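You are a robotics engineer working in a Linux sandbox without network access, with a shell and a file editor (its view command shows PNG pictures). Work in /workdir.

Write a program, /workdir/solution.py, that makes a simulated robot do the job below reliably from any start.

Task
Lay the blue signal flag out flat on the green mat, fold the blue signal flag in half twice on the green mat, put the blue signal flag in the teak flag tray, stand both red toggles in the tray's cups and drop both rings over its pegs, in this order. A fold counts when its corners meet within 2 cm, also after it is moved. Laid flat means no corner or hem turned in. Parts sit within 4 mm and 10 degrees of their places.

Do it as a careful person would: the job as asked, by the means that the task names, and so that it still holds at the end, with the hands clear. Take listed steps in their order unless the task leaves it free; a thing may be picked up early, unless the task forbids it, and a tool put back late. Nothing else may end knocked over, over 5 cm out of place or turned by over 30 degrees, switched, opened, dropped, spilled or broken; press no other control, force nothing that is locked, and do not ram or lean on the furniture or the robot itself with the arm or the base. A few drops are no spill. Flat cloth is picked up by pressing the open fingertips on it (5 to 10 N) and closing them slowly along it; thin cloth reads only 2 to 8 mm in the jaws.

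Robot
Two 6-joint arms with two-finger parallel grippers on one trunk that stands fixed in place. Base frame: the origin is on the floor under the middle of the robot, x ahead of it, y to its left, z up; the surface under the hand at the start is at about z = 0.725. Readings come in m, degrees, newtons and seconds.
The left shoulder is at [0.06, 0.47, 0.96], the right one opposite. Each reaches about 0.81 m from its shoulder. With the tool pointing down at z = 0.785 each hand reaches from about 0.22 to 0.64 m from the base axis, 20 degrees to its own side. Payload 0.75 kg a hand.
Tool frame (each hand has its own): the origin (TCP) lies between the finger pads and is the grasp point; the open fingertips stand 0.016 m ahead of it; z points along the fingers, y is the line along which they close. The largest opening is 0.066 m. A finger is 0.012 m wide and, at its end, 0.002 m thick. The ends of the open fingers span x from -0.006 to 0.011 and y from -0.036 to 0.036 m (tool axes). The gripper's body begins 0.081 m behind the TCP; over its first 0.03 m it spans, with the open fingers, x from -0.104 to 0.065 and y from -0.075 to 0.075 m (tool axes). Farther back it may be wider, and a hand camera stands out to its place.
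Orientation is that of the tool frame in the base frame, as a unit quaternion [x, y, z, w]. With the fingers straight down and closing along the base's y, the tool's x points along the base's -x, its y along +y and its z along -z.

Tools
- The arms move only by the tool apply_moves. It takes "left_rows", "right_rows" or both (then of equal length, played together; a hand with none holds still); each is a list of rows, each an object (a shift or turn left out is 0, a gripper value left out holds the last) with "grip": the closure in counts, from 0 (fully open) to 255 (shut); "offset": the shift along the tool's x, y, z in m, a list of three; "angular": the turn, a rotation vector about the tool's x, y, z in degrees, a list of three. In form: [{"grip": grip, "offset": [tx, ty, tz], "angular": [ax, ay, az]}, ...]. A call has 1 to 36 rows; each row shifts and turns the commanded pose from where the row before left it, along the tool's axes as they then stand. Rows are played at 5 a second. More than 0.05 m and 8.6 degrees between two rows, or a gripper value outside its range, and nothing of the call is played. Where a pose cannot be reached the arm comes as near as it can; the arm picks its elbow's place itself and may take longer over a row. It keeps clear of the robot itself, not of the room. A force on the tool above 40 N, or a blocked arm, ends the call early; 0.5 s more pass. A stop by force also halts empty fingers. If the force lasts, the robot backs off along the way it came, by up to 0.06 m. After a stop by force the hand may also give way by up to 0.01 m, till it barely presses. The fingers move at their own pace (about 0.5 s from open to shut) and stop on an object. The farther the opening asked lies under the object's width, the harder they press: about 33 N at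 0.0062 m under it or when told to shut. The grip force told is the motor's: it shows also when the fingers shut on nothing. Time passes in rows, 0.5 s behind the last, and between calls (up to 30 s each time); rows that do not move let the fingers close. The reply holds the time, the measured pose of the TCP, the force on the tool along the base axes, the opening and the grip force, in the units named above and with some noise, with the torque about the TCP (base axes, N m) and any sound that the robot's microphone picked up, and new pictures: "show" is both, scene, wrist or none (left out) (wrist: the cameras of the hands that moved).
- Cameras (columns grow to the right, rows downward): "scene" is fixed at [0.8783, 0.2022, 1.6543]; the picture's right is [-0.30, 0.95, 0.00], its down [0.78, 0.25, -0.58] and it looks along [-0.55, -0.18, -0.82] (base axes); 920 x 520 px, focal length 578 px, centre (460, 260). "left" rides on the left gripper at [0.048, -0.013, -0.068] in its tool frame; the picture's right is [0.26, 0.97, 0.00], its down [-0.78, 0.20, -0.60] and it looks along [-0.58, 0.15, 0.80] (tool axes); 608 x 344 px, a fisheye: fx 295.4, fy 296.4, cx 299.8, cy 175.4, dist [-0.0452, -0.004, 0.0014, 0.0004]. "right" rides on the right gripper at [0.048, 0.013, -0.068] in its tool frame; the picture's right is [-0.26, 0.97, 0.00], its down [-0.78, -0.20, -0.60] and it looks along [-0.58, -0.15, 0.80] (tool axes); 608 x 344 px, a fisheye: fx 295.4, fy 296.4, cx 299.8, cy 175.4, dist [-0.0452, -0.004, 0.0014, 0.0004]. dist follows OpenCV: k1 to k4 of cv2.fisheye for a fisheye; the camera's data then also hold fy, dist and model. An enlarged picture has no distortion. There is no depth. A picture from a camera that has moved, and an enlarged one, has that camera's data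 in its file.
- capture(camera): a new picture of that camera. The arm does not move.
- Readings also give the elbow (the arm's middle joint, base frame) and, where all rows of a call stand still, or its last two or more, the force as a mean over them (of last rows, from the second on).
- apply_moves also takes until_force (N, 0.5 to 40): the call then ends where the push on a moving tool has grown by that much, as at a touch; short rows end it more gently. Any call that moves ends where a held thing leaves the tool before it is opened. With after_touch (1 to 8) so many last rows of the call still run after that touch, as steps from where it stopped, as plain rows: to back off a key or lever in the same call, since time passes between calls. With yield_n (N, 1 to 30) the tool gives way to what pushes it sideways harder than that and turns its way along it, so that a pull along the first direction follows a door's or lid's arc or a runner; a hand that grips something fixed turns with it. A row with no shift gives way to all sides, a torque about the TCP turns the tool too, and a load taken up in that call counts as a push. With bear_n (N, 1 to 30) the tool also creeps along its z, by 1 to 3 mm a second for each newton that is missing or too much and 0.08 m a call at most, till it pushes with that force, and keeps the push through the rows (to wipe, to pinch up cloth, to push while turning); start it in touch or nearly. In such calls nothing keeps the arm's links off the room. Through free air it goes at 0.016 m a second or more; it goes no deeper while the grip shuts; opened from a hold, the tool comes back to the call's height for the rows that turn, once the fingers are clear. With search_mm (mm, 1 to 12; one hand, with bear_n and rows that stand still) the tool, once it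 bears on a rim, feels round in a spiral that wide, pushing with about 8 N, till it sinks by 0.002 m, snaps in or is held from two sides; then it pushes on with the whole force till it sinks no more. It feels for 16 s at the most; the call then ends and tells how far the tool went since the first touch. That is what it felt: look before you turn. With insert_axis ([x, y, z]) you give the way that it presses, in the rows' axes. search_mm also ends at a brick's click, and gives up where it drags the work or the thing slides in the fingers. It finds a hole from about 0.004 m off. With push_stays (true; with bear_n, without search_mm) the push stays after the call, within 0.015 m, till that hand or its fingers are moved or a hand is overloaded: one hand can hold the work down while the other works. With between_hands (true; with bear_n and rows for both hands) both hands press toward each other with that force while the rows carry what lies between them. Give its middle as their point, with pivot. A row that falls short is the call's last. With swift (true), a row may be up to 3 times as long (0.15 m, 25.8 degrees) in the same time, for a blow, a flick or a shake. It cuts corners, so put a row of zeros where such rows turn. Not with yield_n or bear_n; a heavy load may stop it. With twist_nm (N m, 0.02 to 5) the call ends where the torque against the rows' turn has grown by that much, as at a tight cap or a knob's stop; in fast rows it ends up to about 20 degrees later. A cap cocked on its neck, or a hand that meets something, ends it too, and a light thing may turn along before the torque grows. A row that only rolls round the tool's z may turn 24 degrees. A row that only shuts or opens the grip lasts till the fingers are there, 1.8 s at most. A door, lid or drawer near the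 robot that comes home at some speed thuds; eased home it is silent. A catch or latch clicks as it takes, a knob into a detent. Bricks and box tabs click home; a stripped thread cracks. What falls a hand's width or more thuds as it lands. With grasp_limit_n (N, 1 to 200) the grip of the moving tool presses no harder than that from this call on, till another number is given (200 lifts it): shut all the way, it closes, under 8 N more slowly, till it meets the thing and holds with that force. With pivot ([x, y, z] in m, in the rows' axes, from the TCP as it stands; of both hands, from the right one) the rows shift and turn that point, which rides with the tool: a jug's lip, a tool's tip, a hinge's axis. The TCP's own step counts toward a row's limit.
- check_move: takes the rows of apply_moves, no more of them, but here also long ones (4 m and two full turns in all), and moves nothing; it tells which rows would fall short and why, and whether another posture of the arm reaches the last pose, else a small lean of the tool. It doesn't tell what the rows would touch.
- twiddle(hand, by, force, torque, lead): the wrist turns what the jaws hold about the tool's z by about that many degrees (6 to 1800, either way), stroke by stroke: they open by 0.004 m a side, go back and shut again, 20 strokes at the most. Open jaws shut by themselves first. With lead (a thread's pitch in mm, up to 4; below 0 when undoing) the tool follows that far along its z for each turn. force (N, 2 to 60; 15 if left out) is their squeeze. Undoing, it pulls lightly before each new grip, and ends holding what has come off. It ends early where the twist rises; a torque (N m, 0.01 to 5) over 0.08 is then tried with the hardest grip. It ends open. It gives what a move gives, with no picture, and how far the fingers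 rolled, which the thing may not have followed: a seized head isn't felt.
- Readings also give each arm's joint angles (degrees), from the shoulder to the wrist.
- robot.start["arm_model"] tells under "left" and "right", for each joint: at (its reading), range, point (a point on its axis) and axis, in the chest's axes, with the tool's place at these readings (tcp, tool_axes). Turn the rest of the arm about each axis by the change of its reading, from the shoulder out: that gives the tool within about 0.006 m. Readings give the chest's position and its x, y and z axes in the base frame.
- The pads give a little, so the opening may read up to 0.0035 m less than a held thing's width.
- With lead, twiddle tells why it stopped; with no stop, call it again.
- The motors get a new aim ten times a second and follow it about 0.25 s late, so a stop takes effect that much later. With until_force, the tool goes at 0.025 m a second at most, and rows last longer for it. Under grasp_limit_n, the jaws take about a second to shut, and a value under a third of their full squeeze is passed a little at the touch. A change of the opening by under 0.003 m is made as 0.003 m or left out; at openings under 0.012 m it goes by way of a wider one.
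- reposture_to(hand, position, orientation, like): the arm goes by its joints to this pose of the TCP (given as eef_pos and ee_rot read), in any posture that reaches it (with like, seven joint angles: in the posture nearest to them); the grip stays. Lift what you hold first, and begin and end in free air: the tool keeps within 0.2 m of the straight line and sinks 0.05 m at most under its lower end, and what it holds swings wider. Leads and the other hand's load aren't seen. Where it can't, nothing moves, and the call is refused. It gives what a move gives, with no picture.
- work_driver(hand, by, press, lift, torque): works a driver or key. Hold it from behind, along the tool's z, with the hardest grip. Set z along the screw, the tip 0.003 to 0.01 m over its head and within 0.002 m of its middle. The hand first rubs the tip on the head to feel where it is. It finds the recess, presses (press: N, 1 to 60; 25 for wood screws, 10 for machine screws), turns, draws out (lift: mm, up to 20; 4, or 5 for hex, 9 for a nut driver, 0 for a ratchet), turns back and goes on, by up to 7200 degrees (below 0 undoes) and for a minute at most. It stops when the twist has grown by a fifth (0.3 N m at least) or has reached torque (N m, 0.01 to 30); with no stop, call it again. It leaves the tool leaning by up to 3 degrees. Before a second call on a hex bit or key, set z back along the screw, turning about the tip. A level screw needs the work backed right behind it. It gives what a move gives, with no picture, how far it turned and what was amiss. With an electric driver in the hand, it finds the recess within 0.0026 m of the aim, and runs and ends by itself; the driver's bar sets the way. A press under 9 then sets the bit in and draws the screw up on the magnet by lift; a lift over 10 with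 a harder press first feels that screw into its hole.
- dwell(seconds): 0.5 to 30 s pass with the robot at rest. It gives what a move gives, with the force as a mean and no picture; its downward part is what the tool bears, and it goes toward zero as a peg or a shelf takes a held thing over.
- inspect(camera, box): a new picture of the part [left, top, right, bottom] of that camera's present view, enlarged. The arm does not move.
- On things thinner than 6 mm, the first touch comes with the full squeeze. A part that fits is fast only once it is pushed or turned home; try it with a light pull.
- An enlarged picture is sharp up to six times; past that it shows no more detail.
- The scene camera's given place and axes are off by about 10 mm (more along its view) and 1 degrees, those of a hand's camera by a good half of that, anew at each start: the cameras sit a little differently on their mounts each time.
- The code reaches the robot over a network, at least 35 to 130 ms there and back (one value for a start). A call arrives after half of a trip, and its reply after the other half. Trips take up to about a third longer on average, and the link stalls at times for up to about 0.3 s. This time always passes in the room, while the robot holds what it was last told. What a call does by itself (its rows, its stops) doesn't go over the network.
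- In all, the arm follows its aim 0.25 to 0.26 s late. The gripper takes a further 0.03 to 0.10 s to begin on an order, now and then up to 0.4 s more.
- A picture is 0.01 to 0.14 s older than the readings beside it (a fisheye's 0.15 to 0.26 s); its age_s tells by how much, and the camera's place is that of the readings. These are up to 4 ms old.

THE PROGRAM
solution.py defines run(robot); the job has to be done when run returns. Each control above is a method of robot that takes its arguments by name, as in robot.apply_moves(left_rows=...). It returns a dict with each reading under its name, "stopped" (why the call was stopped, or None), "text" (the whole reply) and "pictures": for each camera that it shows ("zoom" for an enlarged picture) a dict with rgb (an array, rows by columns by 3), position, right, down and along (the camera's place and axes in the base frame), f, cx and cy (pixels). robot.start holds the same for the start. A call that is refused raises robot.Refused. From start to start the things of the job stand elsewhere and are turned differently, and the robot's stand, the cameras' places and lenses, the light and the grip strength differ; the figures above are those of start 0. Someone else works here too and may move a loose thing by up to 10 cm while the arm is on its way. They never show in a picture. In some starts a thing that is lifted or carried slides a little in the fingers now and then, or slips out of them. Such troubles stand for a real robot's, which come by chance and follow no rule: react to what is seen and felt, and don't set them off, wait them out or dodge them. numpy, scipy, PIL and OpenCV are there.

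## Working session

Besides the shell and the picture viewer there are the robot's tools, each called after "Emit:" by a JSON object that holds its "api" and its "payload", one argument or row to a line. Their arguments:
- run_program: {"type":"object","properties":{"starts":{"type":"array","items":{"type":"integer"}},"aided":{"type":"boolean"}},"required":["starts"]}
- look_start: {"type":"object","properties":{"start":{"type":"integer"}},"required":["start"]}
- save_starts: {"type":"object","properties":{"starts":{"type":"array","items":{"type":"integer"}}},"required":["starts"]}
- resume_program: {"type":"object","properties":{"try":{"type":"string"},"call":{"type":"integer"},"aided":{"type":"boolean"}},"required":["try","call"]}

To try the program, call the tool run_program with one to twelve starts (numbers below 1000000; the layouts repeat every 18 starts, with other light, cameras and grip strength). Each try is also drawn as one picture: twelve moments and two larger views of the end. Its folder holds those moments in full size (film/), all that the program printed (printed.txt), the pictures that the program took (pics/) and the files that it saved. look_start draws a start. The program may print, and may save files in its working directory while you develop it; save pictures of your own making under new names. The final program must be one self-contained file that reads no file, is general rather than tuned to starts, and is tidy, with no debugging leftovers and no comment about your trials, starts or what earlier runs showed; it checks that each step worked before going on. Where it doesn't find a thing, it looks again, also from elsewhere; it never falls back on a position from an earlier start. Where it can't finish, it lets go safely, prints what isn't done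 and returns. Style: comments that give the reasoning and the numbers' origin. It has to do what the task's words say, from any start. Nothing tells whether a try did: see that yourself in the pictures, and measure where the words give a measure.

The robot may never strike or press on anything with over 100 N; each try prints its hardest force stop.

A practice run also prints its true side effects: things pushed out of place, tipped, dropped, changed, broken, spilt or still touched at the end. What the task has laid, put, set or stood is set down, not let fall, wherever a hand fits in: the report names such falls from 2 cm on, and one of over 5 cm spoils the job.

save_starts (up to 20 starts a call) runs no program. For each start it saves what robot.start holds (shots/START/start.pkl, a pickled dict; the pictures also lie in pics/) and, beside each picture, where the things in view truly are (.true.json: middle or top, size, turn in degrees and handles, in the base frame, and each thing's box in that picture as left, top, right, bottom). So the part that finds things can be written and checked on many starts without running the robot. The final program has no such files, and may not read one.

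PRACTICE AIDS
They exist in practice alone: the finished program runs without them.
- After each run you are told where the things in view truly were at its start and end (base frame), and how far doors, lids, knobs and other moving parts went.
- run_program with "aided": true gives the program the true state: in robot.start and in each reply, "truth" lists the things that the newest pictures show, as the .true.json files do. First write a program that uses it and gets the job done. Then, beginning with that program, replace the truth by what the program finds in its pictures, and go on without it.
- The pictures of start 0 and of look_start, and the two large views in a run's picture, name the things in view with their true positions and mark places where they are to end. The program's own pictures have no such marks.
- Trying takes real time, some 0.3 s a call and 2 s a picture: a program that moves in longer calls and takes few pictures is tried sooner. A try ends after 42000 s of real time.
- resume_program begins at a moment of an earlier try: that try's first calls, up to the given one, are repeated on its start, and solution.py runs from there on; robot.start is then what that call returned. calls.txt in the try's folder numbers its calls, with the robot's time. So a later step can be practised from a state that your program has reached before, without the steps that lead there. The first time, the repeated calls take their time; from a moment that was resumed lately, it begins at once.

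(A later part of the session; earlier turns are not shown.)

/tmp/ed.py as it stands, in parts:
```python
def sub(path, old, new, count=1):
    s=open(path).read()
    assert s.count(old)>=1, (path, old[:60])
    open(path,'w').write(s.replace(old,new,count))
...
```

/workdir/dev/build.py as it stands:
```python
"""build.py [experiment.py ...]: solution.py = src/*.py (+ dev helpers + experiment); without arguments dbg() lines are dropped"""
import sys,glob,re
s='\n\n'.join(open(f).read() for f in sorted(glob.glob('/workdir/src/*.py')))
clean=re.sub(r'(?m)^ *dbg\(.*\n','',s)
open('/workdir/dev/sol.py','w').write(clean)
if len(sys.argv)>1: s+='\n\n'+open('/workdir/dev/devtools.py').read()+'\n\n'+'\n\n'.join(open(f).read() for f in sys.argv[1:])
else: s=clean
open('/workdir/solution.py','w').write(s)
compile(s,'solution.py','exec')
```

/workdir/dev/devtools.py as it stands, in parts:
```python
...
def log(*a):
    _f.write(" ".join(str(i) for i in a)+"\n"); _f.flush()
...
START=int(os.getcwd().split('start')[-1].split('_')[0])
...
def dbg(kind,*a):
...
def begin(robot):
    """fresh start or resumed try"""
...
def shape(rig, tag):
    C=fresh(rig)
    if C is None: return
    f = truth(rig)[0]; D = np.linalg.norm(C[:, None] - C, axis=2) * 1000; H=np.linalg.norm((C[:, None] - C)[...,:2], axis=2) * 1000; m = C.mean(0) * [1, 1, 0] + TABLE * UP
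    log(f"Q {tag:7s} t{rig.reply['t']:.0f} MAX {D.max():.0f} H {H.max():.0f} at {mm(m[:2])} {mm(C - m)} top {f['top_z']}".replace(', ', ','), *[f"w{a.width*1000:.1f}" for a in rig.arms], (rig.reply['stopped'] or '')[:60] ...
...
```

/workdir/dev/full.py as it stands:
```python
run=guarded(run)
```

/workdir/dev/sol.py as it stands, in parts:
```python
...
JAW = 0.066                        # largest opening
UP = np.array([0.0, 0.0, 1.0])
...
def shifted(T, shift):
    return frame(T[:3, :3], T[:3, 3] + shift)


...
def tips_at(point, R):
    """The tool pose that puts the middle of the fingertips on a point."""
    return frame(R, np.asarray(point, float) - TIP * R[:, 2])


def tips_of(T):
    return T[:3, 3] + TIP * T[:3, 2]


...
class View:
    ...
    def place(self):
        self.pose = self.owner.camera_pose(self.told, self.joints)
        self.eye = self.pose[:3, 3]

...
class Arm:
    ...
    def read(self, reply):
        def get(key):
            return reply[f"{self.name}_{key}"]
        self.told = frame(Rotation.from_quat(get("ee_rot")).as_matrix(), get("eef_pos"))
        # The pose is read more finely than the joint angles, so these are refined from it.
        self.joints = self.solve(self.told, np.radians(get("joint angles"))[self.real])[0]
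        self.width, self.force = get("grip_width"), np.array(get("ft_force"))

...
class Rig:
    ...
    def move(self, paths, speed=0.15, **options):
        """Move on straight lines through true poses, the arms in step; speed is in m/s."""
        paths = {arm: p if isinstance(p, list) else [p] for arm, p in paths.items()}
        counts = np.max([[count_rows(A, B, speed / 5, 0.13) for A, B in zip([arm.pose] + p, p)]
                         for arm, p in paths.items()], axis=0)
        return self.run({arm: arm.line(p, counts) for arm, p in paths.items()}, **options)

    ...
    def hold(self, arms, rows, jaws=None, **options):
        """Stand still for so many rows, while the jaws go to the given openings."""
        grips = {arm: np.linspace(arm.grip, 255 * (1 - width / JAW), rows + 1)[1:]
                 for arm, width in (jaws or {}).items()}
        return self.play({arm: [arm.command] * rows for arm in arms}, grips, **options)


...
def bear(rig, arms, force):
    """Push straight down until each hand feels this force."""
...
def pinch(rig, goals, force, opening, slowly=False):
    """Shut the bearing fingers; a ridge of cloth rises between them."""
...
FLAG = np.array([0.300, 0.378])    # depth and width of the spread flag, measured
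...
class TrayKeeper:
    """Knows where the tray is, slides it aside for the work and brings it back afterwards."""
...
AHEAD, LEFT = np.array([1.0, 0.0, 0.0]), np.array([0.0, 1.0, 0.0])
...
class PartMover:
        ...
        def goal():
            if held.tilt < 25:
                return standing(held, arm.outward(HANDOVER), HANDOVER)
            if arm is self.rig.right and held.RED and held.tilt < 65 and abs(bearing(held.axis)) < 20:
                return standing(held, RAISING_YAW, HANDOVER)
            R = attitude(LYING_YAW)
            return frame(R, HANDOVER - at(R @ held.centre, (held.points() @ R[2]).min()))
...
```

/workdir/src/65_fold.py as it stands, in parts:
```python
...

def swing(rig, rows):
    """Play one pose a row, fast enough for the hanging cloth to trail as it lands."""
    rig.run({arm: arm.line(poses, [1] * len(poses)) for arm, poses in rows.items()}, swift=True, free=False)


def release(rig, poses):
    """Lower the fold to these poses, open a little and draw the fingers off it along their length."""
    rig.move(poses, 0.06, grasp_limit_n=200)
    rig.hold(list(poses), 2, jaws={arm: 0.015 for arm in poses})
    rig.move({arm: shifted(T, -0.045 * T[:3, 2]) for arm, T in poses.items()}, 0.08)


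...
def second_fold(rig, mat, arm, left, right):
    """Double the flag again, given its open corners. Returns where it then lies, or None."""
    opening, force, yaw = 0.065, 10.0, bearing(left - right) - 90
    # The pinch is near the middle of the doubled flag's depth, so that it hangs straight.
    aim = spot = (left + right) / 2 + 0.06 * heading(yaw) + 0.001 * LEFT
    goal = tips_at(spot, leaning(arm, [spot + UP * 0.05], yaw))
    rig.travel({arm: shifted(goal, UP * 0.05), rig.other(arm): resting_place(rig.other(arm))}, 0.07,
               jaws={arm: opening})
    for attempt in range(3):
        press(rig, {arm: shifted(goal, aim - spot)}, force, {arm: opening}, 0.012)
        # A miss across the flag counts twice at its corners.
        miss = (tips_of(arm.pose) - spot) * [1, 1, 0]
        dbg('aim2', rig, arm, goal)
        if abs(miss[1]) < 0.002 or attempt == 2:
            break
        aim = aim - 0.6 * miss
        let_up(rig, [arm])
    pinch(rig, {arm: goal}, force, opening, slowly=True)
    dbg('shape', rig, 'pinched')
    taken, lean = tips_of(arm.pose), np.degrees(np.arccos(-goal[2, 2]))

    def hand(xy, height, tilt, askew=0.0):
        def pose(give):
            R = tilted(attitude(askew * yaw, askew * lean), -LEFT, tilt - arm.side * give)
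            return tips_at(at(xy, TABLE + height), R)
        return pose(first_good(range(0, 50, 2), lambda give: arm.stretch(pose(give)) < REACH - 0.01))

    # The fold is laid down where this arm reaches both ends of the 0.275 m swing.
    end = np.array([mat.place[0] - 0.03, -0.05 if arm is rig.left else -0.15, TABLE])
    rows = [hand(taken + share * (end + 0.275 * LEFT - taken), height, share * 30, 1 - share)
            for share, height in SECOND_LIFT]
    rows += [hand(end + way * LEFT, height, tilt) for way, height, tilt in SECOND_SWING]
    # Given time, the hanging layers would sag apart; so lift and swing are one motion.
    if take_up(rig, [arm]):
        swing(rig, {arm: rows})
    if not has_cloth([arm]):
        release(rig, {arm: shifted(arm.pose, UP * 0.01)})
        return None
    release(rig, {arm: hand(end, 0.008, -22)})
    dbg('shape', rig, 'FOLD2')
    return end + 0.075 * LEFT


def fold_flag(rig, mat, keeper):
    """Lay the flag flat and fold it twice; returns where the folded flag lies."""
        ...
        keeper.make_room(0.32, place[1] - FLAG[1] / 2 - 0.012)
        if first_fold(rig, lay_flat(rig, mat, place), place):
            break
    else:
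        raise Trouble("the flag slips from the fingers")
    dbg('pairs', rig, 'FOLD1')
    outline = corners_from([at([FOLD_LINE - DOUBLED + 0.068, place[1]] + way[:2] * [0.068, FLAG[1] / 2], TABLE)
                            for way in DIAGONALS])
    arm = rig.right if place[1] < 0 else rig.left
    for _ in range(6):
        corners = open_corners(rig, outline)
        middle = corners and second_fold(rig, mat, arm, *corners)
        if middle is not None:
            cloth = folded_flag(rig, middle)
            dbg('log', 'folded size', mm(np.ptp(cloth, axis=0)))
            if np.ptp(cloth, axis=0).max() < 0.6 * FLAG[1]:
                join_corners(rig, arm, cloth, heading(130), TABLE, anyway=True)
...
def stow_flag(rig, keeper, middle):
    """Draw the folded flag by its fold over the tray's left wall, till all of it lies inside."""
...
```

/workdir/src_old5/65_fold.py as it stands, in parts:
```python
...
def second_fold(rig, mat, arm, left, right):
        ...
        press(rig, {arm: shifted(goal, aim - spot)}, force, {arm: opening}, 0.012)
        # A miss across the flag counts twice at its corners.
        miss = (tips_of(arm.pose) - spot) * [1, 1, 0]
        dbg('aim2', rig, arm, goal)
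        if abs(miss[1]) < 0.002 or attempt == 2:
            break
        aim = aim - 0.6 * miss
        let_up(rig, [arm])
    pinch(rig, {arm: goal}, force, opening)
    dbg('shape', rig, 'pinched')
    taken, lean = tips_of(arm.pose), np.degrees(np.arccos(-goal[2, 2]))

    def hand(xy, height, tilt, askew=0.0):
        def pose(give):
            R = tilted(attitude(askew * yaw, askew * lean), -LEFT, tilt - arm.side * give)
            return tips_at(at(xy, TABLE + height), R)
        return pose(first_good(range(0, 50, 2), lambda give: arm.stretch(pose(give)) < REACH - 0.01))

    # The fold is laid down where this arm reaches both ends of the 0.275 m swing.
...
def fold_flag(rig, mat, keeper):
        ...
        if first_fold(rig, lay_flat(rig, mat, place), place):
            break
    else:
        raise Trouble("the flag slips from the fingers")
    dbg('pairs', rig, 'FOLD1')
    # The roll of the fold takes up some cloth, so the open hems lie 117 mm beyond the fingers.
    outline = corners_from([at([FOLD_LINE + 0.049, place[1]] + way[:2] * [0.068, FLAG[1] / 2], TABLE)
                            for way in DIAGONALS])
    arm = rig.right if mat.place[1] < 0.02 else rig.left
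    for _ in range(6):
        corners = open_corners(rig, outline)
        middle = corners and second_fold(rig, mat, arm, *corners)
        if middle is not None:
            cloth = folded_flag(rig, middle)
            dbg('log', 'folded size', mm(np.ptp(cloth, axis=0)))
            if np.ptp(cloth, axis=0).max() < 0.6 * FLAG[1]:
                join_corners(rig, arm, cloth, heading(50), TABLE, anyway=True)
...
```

```bash
cd /workdir; for d in runs/047_start*; do echo "== $d"; grep -h -E '^P FOLD1|^Q pinched|^Q FOLD2|^Q SQ|^Q STOWED|^Q END|   grip' $d/log.txt | cut -c1-170; done; cat /tmp/ed.py
```

```text
== runs/047_start235
   grip l w1.5 20.4 r w1.8 19.4
P FOLD1   t75 L short/in/z [-7, 5] [3, 11] R [-5, 0] [0, 0] at [441, 172] [444, -206] 0.44 0.745
Q pinched t90 MAX 283 H 283 at [467,-15] [[-12,142,3],[7,-140,0],[11,-138,0],[-7,136,12]] top 0.762 w65.8 w2.2 
   grip r w2.0 18.7
Q FOLD2   t98 MAX 25 H 24 at [500,-30] [[1,1,6],[-11,9,7],[6,-8,1],[2,-2,12]] top 0.771 w65.8 w14.7 
Q SQ      t118 MAX 17 H 17 at [513,-22] [[4,-2,10],[-2,5,0],[6,-5,3],[-9,2,3]] top 0.771 w65.8 w12.3 
Q SQ      t132 MAX 13 H 13 at [524,-16] [[1,-1,14],[-1,3,3],[6,-2,2],[-7,0,4]] top 0.773 w65.8 w12.0 
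Q SQ      t149 MAX 16 H 13 at [533,-16] [[-1,0,15],[2,-1,3],[5,3,1],[-7,-1,5]] top 0.769 w65.8 w12.3 
Q STOWED  t183 MAX 16 H 15 at [577,-407] [[2,-4,21],[2,-3,9],[6,2,10],[-9,4,12]] top 0.779 w65.8 w66.0 
Q END     t476 MAX 16 H 15 at [583,-346] [[2,-4,21],[1,-3,9],[6,2,10],[-9,4,12]] top 0.778 w41.8 w65.8 
== runs/047_start236
   grip l w1.7 20.5 r w1.7 20.3
P FOLD1   t114 L short/in/z [4, 3] [3, 12] R [0, 1] [0, 1] at [450, 213] [445, -165] 0.49 0.74
Q pinched t130 MAX 296 H 296 at [455,20] [[2,149,3],[-1,-148,0],[3,-145,0],[-4,144,11]] top 0.759 w1.9 w65.9 
   grip l w2.1 20.1
Q FOLD2   t137 MAX 27 H 26 at [440,97] [[2,-4,5],[-9,14,8],[11,-2,1],[-5,-7,12]] top 0.751 w14.7 w65.9 
Q SQ      t161 MAX 21 H 17 at [445,121] [[0,-4,2],[2,9,9],[4,1,1],[-6,-6,18]] top 0.752 w11.5 w65.9 
Q SQ      t210 MAX 16 H 15 at [543,-367] [[0,-2,10],[1,7,17],[0,3,8],[0,-8,19]] top 0.763 w65.7 w12.4 
Q STOWED  t213 MAX 16 H 15 at [543,-367] [[0,-2,10],[1,7,17],[0,3,8],[0,-8,19]] top 0.763 w65.7 w65.9 
== runs/047_start237
   grip l w1.7 17.7 r w1.7 17.8
P FOLD1   t81 L short/in/z [0, 4] [3, 11] R [-1, 3] [0, 0] at [448, 170] [447, -209] 0.47 0.744
Q pinched t96 MAX 306 H 306 at [456,-11] [[-8,149,2],[1,-157,0],[19,-137,0],[-10,144,13]] top 0.762 w66.1 w2.2 
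   grip r w2.5 17.9
Q FOLD2   t104 MAX 81 H 80 at [436,-19] [[-13,20,6],[-12,17,3],[33,-46,1],[-10,10,14]] top 0.758 w66.1 w14.6 
Q SQ      t123 MAX 36 H 34 at [463,-9] [[-3,9,4],[-4,5,2],[12,-22,1],[-5,7,14]] top 0.758 w66.1 w12.0 
Q SQ      t140 MAX 47 H 25 at [478,-9] [[-2,5,37],[1,3,4],[12,-9,1],[-11,1,41]] top 0.766 w66.1 w11.5 
Q SQ      t157 MAX 43 H 21 at [498,-2] [[-3,4,37],[-1,0,2],[11,-7,0],[-7,4,37]] top 0.763 w66.1 w12.0 
Q SQ      t174 MAX 24 H 23 at [516,14] [[-1,4,0],[-5,-1,5],[9,-12,0],[-3,8,7]] top 0.758 w66.1 w12.3 
Q SQ      t220 MAX 37 H 14 at [493,-427] [[-1,2,42],[-1,1,6],[8,-4,6],[-5,2,39]] top 0.767 w66.1 w11.8 
Q STOWED  t222 MAX 18 H 16 at [495,-422] [[2,6,12],[-4,-2,6],[6,-8,6],[-4,5,15]] top 0.764 w66.1 w65.8 
Q END     t485 MAX 21 H 19 at [467,-413] [[1,6,12],[-3,-2,9],[6,-11,6],[-4,6,15]] top 0.764 w41.7 w66.1 
== runs/047_start239
   grip l w1.6 17.7 r w1.6 18.7
P FOLD1   t83 L short/in/z [2, 8] [3, 18] R [3, 1] [0, 1] at [447, 168] [445, -210] 0.47 0.745
Q pinched t106 MAX 309 H 309 at [446,-20] [[3,156,3],[0,-153,0],[-2,-152,1],[0,148,19]] top 0.762 w65.9 w2.2 
   grip r w2.6 18.5
Q FOLD2   t115 MAX 20 H 16 at [437,-3] [[-3,3,7],[0,3,6],[9,-6,1],[-6,-1,14]] top 0.756 w65.9 w15.4 
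Q SQ      t132 MAX 14 H 13 at [443,5] [[0,3,5],[3,0,3],[4,-4,1],[-8,0,8]] top 0.756 w65.9 w11.8 
Q STOWED  t163 MAX 20 H 19 at [478,-374] [[-1,3,18],[5,-3,15],[8,-2,15],[-11,2,21]] top 0.762 w65.9 w65.9 
== runs/047_start241
   grip l w1.6 20.2 r w1.6 20.2
P FOLD1   t87 L short/in/z [9, 4] [2, 15] R [-1, 3] [0, 1] at [462, 208] [450, -170] 0.47 0.742
Q pinched t103 MAX 299 H 299 at [459,15] [[7,150,3],[-3,-149,0],[0,-145,0],[-3,143,17]] top 0.758 w1.8 w65.6 
   grip l w2.0 19.6
Q FOLD2   t111 MAX 33 H 33 at [442,93] [[6,0,4],[-10,13,7],[11,-12,0],[-6,0,15]] top 0.756 w14.4 w65.6 
Q SQ      t136 MAX 16 H 16 at [453,117] [[5,2,8],[-7,5,3],[3,-7,2],[-2,0,11]] top 0.754 w12.4 w65.6 
Q SQ      t150 MAX 13 H 13 at [462,135] [[4,4,8],[-5,4,3],[1,-7,2],[1,1,12]] top 0.753 w11.6 w65.6 
Q STOWED  t184 MAX 16 H 15 at [522,-327] [[7,5,15],[-7,0,8],[-1,-5,6],[0,-1,20]] top 0.763 w65.6 w66.0 
Q END     t419 MAX 16 H 15 at [506,-156] [[7,6,15],[-7,1,8],[-1,-5,6],[0,-2,20]] top 0.763 w42.2 w65.6 
== runs/047_start243
   grip l w1.6 20.5 r w1.6 20.0
P FOLD1   t83 L short/in/z [-2, 8] [2, 12] R [-4, 2] [0, 0] at [450, 215] [445, -164] 0.47 0.743
Q pinched t100 MAX 305 H 305 at [455,21] [[11,154,3],[-13,-150,0],[-8,-149,0],[10,144,15]] top 0.759 w2.2 w65.9 
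   grip l w1.9 20.3
Q FOLD2   t108 MAX 27 H 27 at [450,84] [[9,2,4],[-16,10,4],[3,-9,0],[4,-2,11]] top 0.761 w14.4 w65.9 
Q STOWED  t147 MAX 30 H 29 at [507,-325] [[10,5,10],[-19,4,9],[2,-3,6],[8,-6,18]] top 0.773 w65.9 w65.9 
Q END     t422 MAX 30 H 29 at [500,-231] [[10,5,10],[-19,3,9],[2,-3,6],[8,-5,18]] top 0.773 w42.2 w65.6 
== runs/047_start244
   grip l w1.5 20.1 r w1.8 20.2
P FOLD1   t81 L short/in/z [0, 1] [2, 12] R [-14, 7] [0, 0] at [441, 153] [431, -226] 0.42 0.739
Q pinched t98 MAX 296 H 296 at [450,-30] [[-10,146,2],[2,-150,0],[20,-140,0],[-12,145,12]] top 0.758 w66.0 w2.5 
   grip r w2.0 20.2
Q FOLD2   t107 MAX 152 H 152 at [421,-8] [[-44,34,16],[-44,34,16],[73,-63,11],[15,-6,13]] top 0.76 w66.0 w14.5 
Q SQ      t128 MAX 92 H 90 at [458,7] [[-21,30,17],[-24,29,17],[32,-42,1],[12,-16,3]] top 0.756 w66.0 w11.8 
Q SQ      t144 MAX 90 H 90 at [471,45] [[-27,24,1],[-31,26,0],[39,-32,1],[18,-18,5]] top 0.756 w66.0 w11.5 
Q SQ      t162 MAX 37 H 37 at [493,61] [[-7,7,4],[-13,11,1],[19,-8,0],[0,-10,8]] top 0.761 w66.0 w12.3 
Q SQ      t213 MAX 29 H 29 at [454,-377] [[-6,4,8],[-13,5,6],[15,-1,6],[4,-9,19]] top 0.765 w66.0 w12.0 
Q STOWED  t215 MAX 29 H 29 at [454,-377] [[-6,4,8],[-13,5,6],[15,-1,6],[4,-9,19]] top 0.765 w66.0 w66.0 
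Q END     t476 MAX 35 H 35 at [436,-360] [[-9,6,8],[-16,7,6],[19,-3,6],[6,-9,19]] top 0.764 w42.3 w65.5 
== runs/047_start245
   grip l w1.9 19.9 r w1.9 19.9
P FOLD1   t78 L short/in/z [2, 5] [3, 16] R [-7, 4] [0, 0] at [449, 207] [441, -173] 0.45 0.746
Q pinched t95 MAX 311 H 311 at [449,17] [[2,156,4],[-3,-156,0],[5,-152,0],[-3,152,16]] top 0.762 w2.2 w65.9 
   grip l w1.9 19.6
Q FOLD2   t103 MAX 132 H 132 at [404,110] [[-42,43,8],[-56,8,0],[63,-37,1],[34,-12,13]] top 0.766 w14.4 w65.9 
Q SQ      t126 MAX 95 H 95 at [429,136] [[-26,40,9],[-47,7,0],[37,-31,1],[34,-18,15]] top 0.767 w12.2 w65.9 
Q SQ      t174 MAX 136 H 136 at [454,-293] [[-39,24,18],[-66,9,6],[66,-22,6],[39,-11,20]] top 0.768 w65.9 w11.8 
Q SQ      t189 MAX 124 H 124 at [463,-280] [[-33,16,23],[-66,9,6],[56,-15,6],[44,-11,17]] top 0.771 w65.9 w12.2 
Q STOWED  t190 MAX 124 H 124 at [463,-280] [[-33,16,23],[-66,9,6],[56,-15,6],[44,-11,17]] top 0.771 w65.9 w65.9 
Q END     t421 MAX 126 H 126 at [452,-212] [[-34,16,23],[-67,9,6],[57,-14,6],[43,-9,17]] top 0.771 w42.2 w65.9 
== runs/047_start246
   grip l w1.8 20.4 r w1.8 20.5
P FOLD1   t94 L short/in/z [4, 6] [3, 17] R [-1, 3] [0, 1] at [450, 267] [445, -111] 0.47 0.744
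Q pinched t110 MAX 297 H 297 at [455,71] [[4,149,3],[-2,-148,0],[0,-145,0],[-2,143,16]] top 0.753 w1.8 w66.0 
   grip l w2.1 20.2
Q FOLD2   t117 MAX 44 H 43 at [436,83] [[13,-8,3],[-20,20,8],[3,-4,1],[3,-8,14]] top 0.758 w14.8 w66.0 
Q SQ      t140 MAX 23 H 16 at [443,109] [[6,2,2],[-2,8,11],[1,-2,2],[-5,-8,20]] top 0.758 w12.5 w66.0 
Q STOWED  t172 MAX 24 H 18 at [481,-300] [[8,0,9],[-4,8,17],[2,2,7],[-6,-10,26]] top 0.768 w66.0 w65.5 
== runs/047_start248
   grip l w1.6 19.9 r w1.6 20.3
P FOLD1   t85 L short/in/z [-2, 2] [2, 12] R [-3, 2] [0, 0] at [442, 121] [437, -256] 0.44 0.742
Q pinched t101 MAX 299 H 299 at [452,-66] [[1,150,3],[-3,-150,0],[2,-146,0],[1,146,11]] top 0.768 w65.8 w1.9 
   grip r w1.8 19.5
Q FOLD2   t110 MAX 27 H 24 at [478,0] [[-4,2,6],[-4,6,6],[14,-10,1],[-7,0,14]] top 0.77 w65.8 w14.5 
Q SQ      t129 MAX 18 H 17 at [493,10] [[-1,-3,14],[-2,6,3],[8,-8,1],[-4,4,7]] top 0.77 w65.8 w11.9 
Q SQ      t143 MAX 17 H 12 at [506,18] [[1,-5,13],[-3,6,0],[4,-2,6],[-2,2,3]] top 0.769 w65.8 w12.5 
Q SQ      t189 MAX 20 H 13 at [539,-382] [[4,-4,21],[-2,2,6],[4,-3,10],[-6,5,6]] top 0.771 w65.8 w12.3 
Q STOWED  t191 MAX 20 H 13 at [539,-382] [[4,-4,21],[-2,2,6],[4,-3,10],[-6,5,6]] top 0.771 w65.8 w65.8 
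Q END     t448 MAX 20 H 17 at [537,-335] [[6,-5,18],[-2,1,6],[5,-3,9],[-8,5,7]] top 0.772 w42.1 w65.9 
== runs/047_start249
   grip l w1.6 26.6 r w1.6 25.6
P FOLD1   t84 L short/in/z [5, 4] [3, 15] R [-4, 4] [0, 0] at [452, 164] [446, -214] 0.45 0.744
Q pinched t104 MAX 310 H 310 at [455,-25] [[3,155,3],[-3,-155,0],[1,-151,0],[-2,150,16]] top 0.756 w65.8 w2.6 
   grip r w2.1 26.2
Q FOLD2   t117 MAX 27 H 26 at [440,-8] [[0,5,6],[-9,7,6],[11,-10,1],[-2,-2,12]] top 0.759 w65.8 w15.1 
Q SQ      t136 MAX 17 H 10 at [445,-5] [[-1,-1,16],[0,2,0],[5,-2,1],[-4,3,14]] top 0.759 w65.8 w11.7 
Q STOWED  t169 MAX 20 H 11 at [499,-441] [[-1,-2,26],[2,-2,10],[4,-2,8],[-5,5,24]] top 0.77 w65.8 w66.0 
== runs/047_start251
   grip l w1.7 17.2 r w1.7 16.8
P FOLD1   t83 L short/in/z [3, 4] [3, 12] R [-1, 4] [0, 1] at [452, 163] [450, -215] 0.47 0.74
Q pinched t100 MAX 281 H 281 at [467,-25] [[4,140,2],[-1,-141,0],[-1,-137,1],[-3,139,14]] top 0.761 w66.1 w2.3 
   grip r w2.0 17.3
Q FOLD2   t107 MAX 22 H 21 at [453,-24] [[9,0,5],[-10,9,5],[1,-9,0],[2,1,13]] top 0.763 w66.1 w15.4 
Q SQ      t125 MAX 20 H 19 at [463,-22] [[5,1,8],[-3,6,7],[6,-11,1],[-6,3,9]] top 0.764 w66.1 w11.6 
Q STOWED  t157 MAX 19 H 16 at [532,-479] [[6,1,15],[-2,6,13],[1,-10,7],[-6,4,17]] top 0.777 w66.1 w66.1 
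Q END     t391 MAX 18 H 17 at [515,-391] [[6,1,14],[-1,7,12],[0,-11,7],[-6,4,17]] top 0.776 w42.3 w65.8 
def sub(path, old, new, count=1):
    s=open(path).read()
    assert s.count(old)>=1, (path, old[:60])
    open(path,'w').write(s.replace(old,new,count))
def cut(path, start, end, new=''):
    s=open(path).read(); i=s.index(start); j=s.index(end,i) if end else len(s)
    open(path,'w').write(s[:i]+new+s[j:])
```

```bash
cd /workdir; cp -r src src_old6; cp src_old5/65_fold.py src/65_fold.py; python3 - <<'E'
exec(open('/tmp/ed.py').read())
p='src/65_fold.py'
sub(p,"arm = rig.right if mat.place[1] < 0.02 else rig.left","arm = rig.right if place[1] < 0 else rig.left")
sub(p,"    pinch(rig, {arm: goal}, force, opening)\n    dbg('shape', rig, 'pinched')\n",
"""    pinch(rig, {arm: goal}, force, opening, slowly=True)
    dbg('shape', rig, 'pinched')
    # The first pinch may hold the upper layer only. It leaves a ridge standing, and
    # a second one astride of that takes both layers.
    rig.run({arm: [arm.joints] * 2}, push={arm: -UP})
    dbg('grip', rig, [arm])
    again = tips_at(tips_of(arm.pose), goal[:3, :3])
    rig.move({arm: shifted(again, UP * 0.009)}, 0.04)
    rig.hold([arm], 3, jaws={arm: JAW - 0.001})
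    rig.move({arm: again}, 0.03, free=False)
    bear(rig, [arm], force)
    pinch(rig, {arm: goal}, force, JAW - 0.001, slowly=True)
    dbg('shape', rig, 'again')
    scale = (FLAG[1] - opening - JAW) / (FLAG[1] - JAW)
    reach = (1 + scale) / 2
""")
sub(p,"opening, force, yaw = 0.065, 10.0,","opening, force, yaw = GATHER[0], 10.0,")
sub(p,"def swing(rig","GATHER = [0.065]\n\n\ndef swing(rig")
sub(p,"hand(taken + share * (end + 0.275 * LEFT - taken), height, share * 30, 1 - share)","hand(taken + share * (end + 0.275 * reach * LEFT - taken), height * (scale if height > 0.03 else 1), share * 30, 1 - share)")
sub(p,"hand(end + way * LEFT, height, tilt) for way","hand(end + way * reach * LEFT, height * (scale if height > 0.03 else 1), tilt) for way")
sub(p,"    release(rig, {arm: hand(end, 0.008, -22)})\n","    release(rig, {arm: hand(end, 0.008, -22)}, 0.025, 0.06)\n")
sub(p,"def release(rig, poses):","def release(rig, poses, opening=0.015, back=0.045):")
sub(p,"jaws={arm: 0.015 for arm in poses})\n    rig.move({arm: shifted(T, -0.045 * T[:3, 2])","jaws={arm: opening for arm in poses})\n    rig.move({arm: shifted(T, -back * T[:3, 2])")
sub(p,"return end + 0.075 * LEFT","return end + 0.065 * LEFT")
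E
cat > dev/e_flag.py <<'E'
STARTS=[235,236,237,239,241,243,244,245,246,248,249,251]
@guarded
def run(robot):
    rig,mat=begin(robot)
    k=STARTS.index(START) if START in STARTS else 0
    GATHER[0]=(0.065,0.044)[(k//2)%2]; log('GATHER',GATHER)
    keeper=TrayKeeper(rig)
    middle=fold_flag(rig,mat,keeper)
    stow_flag(rig,keeper,middle)
    shape(rig,'STOWED')
E
sed -n 85,135p src/65_fold.py; cat dev/dry10.py | head -60
```

```text
        return left.point, right.point
    return None


def second_fold(rig, mat, arm, left, right):
    """Double the flag again, given its open corners. Returns where it then lies, or None."""
    opening, force, yaw = GATHER[0], 10.0, bearing(left - right) - 90
    # The pinch is near the middle of the doubled flag's depth, so that it hangs straight.
    aim = spot = (left + right) / 2 - 0.06 * heading(yaw) + 0.001 * LEFT
    goal = tips_at(spot, leaning(arm, [spot + UP * 0.05], yaw))
    rig.travel({arm: shifted(goal, UP * 0.05), rig.other(arm): resting_place(rig.other(arm))}, 0.07,
               jaws={arm: opening})
    for attempt in range(3):
        press(rig, {arm: shifted(goal, aim - spot)}, force, {arm: opening}, 0.012)
        # A miss across the flag counts twice at its corners.
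        miss = (tips_of(arm.pose) - spot) * [1, 1, 0]
        dbg('aim2', rig, arm, goal)
        if abs(miss[1]) < 0.002 or attempt == 2:
            break
        aim = aim - 0.6 * miss
        let_up(rig, [arm])
    pinch(rig, {arm: goal}, force, opening, slowly=True)
    dbg('shape', rig, 'pinched')
    # The first pinch may hold the upper layer only. It leaves a ridge standing, and
    # a second one astride of that takes both layers.
    rig.run({arm: [arm.joints] * 2}, push={arm: -UP})
    dbg('grip', rig, [arm])
    again = tips_at(tips_of(arm.pose), goal[:3, :3])
    rig.move({arm: shifted(again, UP * 0.009)}, 0.04)
    rig.hold([arm], 3, jaws={arm: JAW - 0.001})
    rig.move({arm: again}, 0.03, free=False)
    bear(rig, [arm], force)
    pinch(rig, {arm: goal}, force, JAW - 0.001, slowly=True)
    dbg('shape', rig, 'again')
    scale = (FLAG[1] - opening - JAW) / (FLAG[1] - JAW)
    reach = (1 + scale) / 2
    taken, lean = tips_of(arm.pose), np.degrees(np.arccos(-goal[2, 2]))

    def hand(xy, height, tilt, askew=0.0):
        def pose(give):
            R = tilted(attitude(askew * yaw, askew * lean), -LEFT, tilt - arm.side * give)
            return tips_at(at(xy, TABLE + height), R)
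        return pose(first_good(range(0, 50, 2), lambda give: arm.stretch(pose(give)) < REACH - 0.01))

    # The fold is laid down where this arm reaches both ends of the 0.275 m swing.
    end = np.array([mat.place[0] - 0.05, -0.05 if arm is rig.left else -0.15, TABLE])
    rows = [hand(taken + share * (end + 0.275 * reach * LEFT - taken), height * (scale if height > 0.03 else 1), share * 30, 1 - share)
            for share, height in SECOND_LIFT]
    rows += [hand(end + way * reach * LEFT, height * (scale if height > 0.03 else 1), tilt) for way, height, tilt in SECOND_SWING]
    # Given time, the hanging layers would sag apart; so lift and swing are one motion.
    if take_up(rig, [arm]):
src=open('/workdir/dev/dry9.py').read()
src=src.replace("seq=iter([[0,.13,0,.18],[.03,.01,.02,.01],[0.005,.01,.06,.01],[0,.01,0,.04],[0,.04,0,.01],None])","seq=iter([[0,.13,0,.18],None,None,None,None,None,None,None,None,None])")
src=src.replace("gaps=[]","""gaps=[]
S.begin=lambda robot:(S.Rig(robot),S.Mat(mx,my,0))
def tc(rig):
    p=S.choose_place(rig,S.Mat(mx,my,0)); return np.array([[.36,p[1]+s*.185,.725] for s in (1,-1,-1,1)])
S.fresh=S.true_corners=tc""")
exec(src)
```

```bash
cd /workdir; python3 dev/build.py dev/full.py && for l in 0 1 12; do python3 dev/dry9.py $l 2>&1 | tail -4; done; python3 dev/build.py dev/e_flag.py; python3 dev/lint.py | head
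```

```text
   UNREACHED right 57 [411, 5, 739] [  41.   70.   27.   35.   86. -106.]
   UNREACHED right 60 [406, 9, 730] [  42.   70.   28.   36.   85. -106.]
   squeeze 26 out 142 yaw 142 lean 10

   UNREACHED right 2 [431, -17, 871] [ 38.  70.  13.  36. 104. -97.]
   UNREACHED right 7 [431, -18, 905] [ 38.  64.  19.  36. 104. -97.]
   squeeze 26 out 142 yaw 142 lean 10

   squeeze 30 out 142 yaw -38 lean 10
   squeeze 26 out 142 yaw -38 lean 10
   squeeze 26 out 142 yaw 142 lean 10
```

```bash
cd /workdir; cat dev/dry9.py; python3 dev/build.py dev/full.py; python3 dev/dry9.py 1 2>&1 | tail -30
```

```text
import sys,os; st=int(sys.argv[1]); d=f'/tmp/fake_start{st}'; os.makedirs(d,exist_ok=True); os.chdir(d); sys.path[:0]=['/workdir','/workdir/dev']
import solution as S, numpy as np, pickle
from fake import Fake
f=Fake(st%18); f.S=S; f.arms={h:S.Arm(h,f.start) for h in('left','right')}
for a in f.arms.values(): a.felt=0
f.start['stopped']=f.r['stopped']=None
S.STIFFNESS=S.STIFFNESS*1e4; S.STICTION=S.STICTION*1e-3; S.bear=lambda *a:None
mx,my=[t for t in f.start['truth'] if t['name']=='green mat'][0]['top'][:2]
S.calibrate=lambda rig:S.Mat(mx,my,0); S.calibrated=lambda *a:None
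class B:
    def bulge(s,p,o): return 0.003
seq=iter([[0,.13,0,.18],[.03,.01,.02,.01],[0.005,.01,.06,.01],[0,.01,0,.04],[0,.04,0,.01],None])
class Sv:
    def __init__(s,rig,mat,exp):
        S.view_sides(rig,exp); sh=next(seq); s.flat=sh is None; s.short=np.array(sh or [0,0,0,0.]); s.borders={a:B() for a in rig.arms}
        P=np.array([c.point for c in S.flat_corners(S.choose_place(rig,mat))])
        if s.short[1]>0.1: P=np.array([[-.133,.122,0],[-.142,-.132,0],[.158,-.124,0],[.162,.071,0]])+[mx,my,.725]
        else: P[3,0]-=s.short[0]; P[2,0]-=s.short[2]; P[3,1]-=s.short[3]; P[0,1]-=s.short[1]
        s.corners=S.corners_from(P)
S.Survey=Sv
class K:
    def __init__(s,r): s.tray=S.Tray([0.4,my-0.42,0.2])
    def find(s): return s.tray
    def make_room(s,*a): pass
    def put_back(s): pass
S.TrayKeeper=K; S.PartMover.stow=lambda *a:None
S.Corner.seen=lambda s,*a,**k:s
ff=S.folded_flag
def folded(rig,m):
    try: ff(rig,m)
    except S.Trouble: pass
    return np.array([[m[0]+a,m[1]+b,0.737] for a in np.arange(-.07,.07,.005) for b in np.arange(-.07,.075,.005)])
S.folded_flag=folded
n=[0]
def lc(v,near,out):
    n[0]+=1; d=[.02,.012,.009,.004,.01,.004][n[0]-1]; t=np.cross(S.UP,S.heading(142)); return np.array([near+t*d,near-t*d]),S.heading(142)
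S.loose_corners=lc
S.Arm.width=property(lambda s:0.002,lambda s,v:None)
S.shape=S.pinched=S.pairs=lambda *a:None
gaps=[]
play=S.Rig.play
def pl(s,c,*a,**k):
    for i in range(len(next(iter(c.values())))):
        P={x:(x.chain(c[x][i])[0] if x in c else x.pose) for x in s.arms}
        g=(min(S.platform_gap(T) for T in P.values()),S.hand_gap(*P.values()),min(S.apply(T,S.BODY_POINTS)[:,2].min() for T in P.values())-.725)
        if g[0]<0.008 or g[1]<0.015 or g[2]<0.015: S.log('   CLOSE',S.mm(g),[S.mm(S.tips_of(T)) for T in P.values()],sys._getframe(3).f_code.co_name,sys._getframe(2).f_code.co_name)
    return play(s,c,*a,**k)
S.Rig.play=pl
S.run(f); print(st,mx,my,f.r['t']); print(''.join(l for l in open('log.txt') if not l.startswith(('Q ','P ','S ','PINCH','     stroke','   V','   aim','   tips','   grip','   folded','   bundle'))))
unreachable right [ 0.4822 -0.0038  0.8134]
unreachable right [ 0.472  -0.0179  0.816 ]
unreachable right [0.4697 0.0012 0.7959]
All done.
1 0.465 -0.045 248.19999999999445
   squeeze 53 out 142 yaw 132 lean 36
   UNREACHED right 154 [493, -19, 770] [ 35.  70.   2.  35.  98. -94.]
   UNREACHED right 146 [493, -19, 750] [ 35.  70.   8.  35.  93. -97.]
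   UNREACHED right 187 [488, -15, 739] [ 35.  70.   2.  36.  97. -94.]
   UNREACHED right 194 [482, -10, 730] [ 36.  70.   2.  36. 100. -91.]
   UNREACHED right 26 [473, -15, 921] [ 36.  62.  20.  35. 100. -91.]
   UNREACHED right 22 [467, -11, 915] [ 37.  70.   2.  36. 107. -85.]
   UNREACHED right 23 [462, -7, 922] [ 37.  62.  20.  35.  99. -90.]
   UNREACHED right 8 [446, -23, 951] [ 37.  59.  19.  35. 103. -88.]
   squeeze 30 out 142 yaw 142 lean 36
   UNREACHED right 103 [476, -7, 770] [  37.   64.   24.   33.   92. -107.]
   UNREACHED right 138 [476, -7, 750] [  37.   70.    8.   34.   97. -104.]
   UNREACHED right 138 [471, -3, 739] [  37.   70.   11.   34.   94. -104.]
   UNREACHED right 121 [465, 2, 730] [  38.   65.   25.   34.   88. -108.]
   squeeze 26 out 142 yaw 142 lean 36
   UNREACHED right 109 [467, 0, 770] [  38.   70.   10.   34.   97. -102.]
   UNREACHED right 130 [467, 0, 750] [  38.   70.   10.   34.   96. -103.]
   UNREACHED right 105 [461, 5, 739] [  38.   67.   23.   34.   89. -107.]
   UNREACHED right 149 [456, 9, 730] [  39.   70.   10.   34.   93. -103.]
   UNREACHED right 4 [436, -20, 872] [ 38.  69.  14.  36. 104. -97.]
   UNREACHED right 2 [431, -17, 871] [ 38.  70.  13.  36. 104. -97.]
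   UNREACHED right 7 [431, -18, 905] [ 38.  64.  19.  36. 104. -97.]
   squeeze 26 out 142 yaw 142 lean 10
```

```bash
cd /workdir; sed -i 's/heading(142)/heading(62)/g' dev/dry9.py; for l in 0 1 12 14; do python3 dev/dry9.py $l 2>&1 | tail -12; done; python3 dev/build.py dev/e_flag.py
```

```text
All done.
0 0.415 0.005 197.99999999999727
   squeeze 55 out 62 yaw 67 lean 10
   squeeze 30 out 62 yaw 62 lean 10
   squeeze 26 out 62 yaw 62 lean 12
   squeeze 26 out 62 yaw 62 lean 10

All done.
1 0.465 -0.045 197.59999999999724
   squeeze 55 out 62 yaw 67 lean 16
   squeeze 30 out 62 yaw 62 lean 18
   squeeze 26 out 62 yaw 62 lean 22
   squeeze 26 out 62 yaw 62 lean 10

All done.
12 0.415 0.105 203.1999999999969
   squeeze 55 out 62 yaw -113 lean 10
   squeeze 30 out 62 yaw -118 lean 10
   squeeze 26 out 62 yaw -118 lean 10
   squeeze 26 out 62 yaw 62 lean 10

All done.
14 0.465 -0.095 198.1999999999972
   squeeze 55 out 62 yaw 67 lean 16
   squeeze 30 out 62 yaw 62 lean 18
   squeeze 26 out 62 yaw 62 lean 22
   squeeze 26 out 62 yaw 62 lean 10
```

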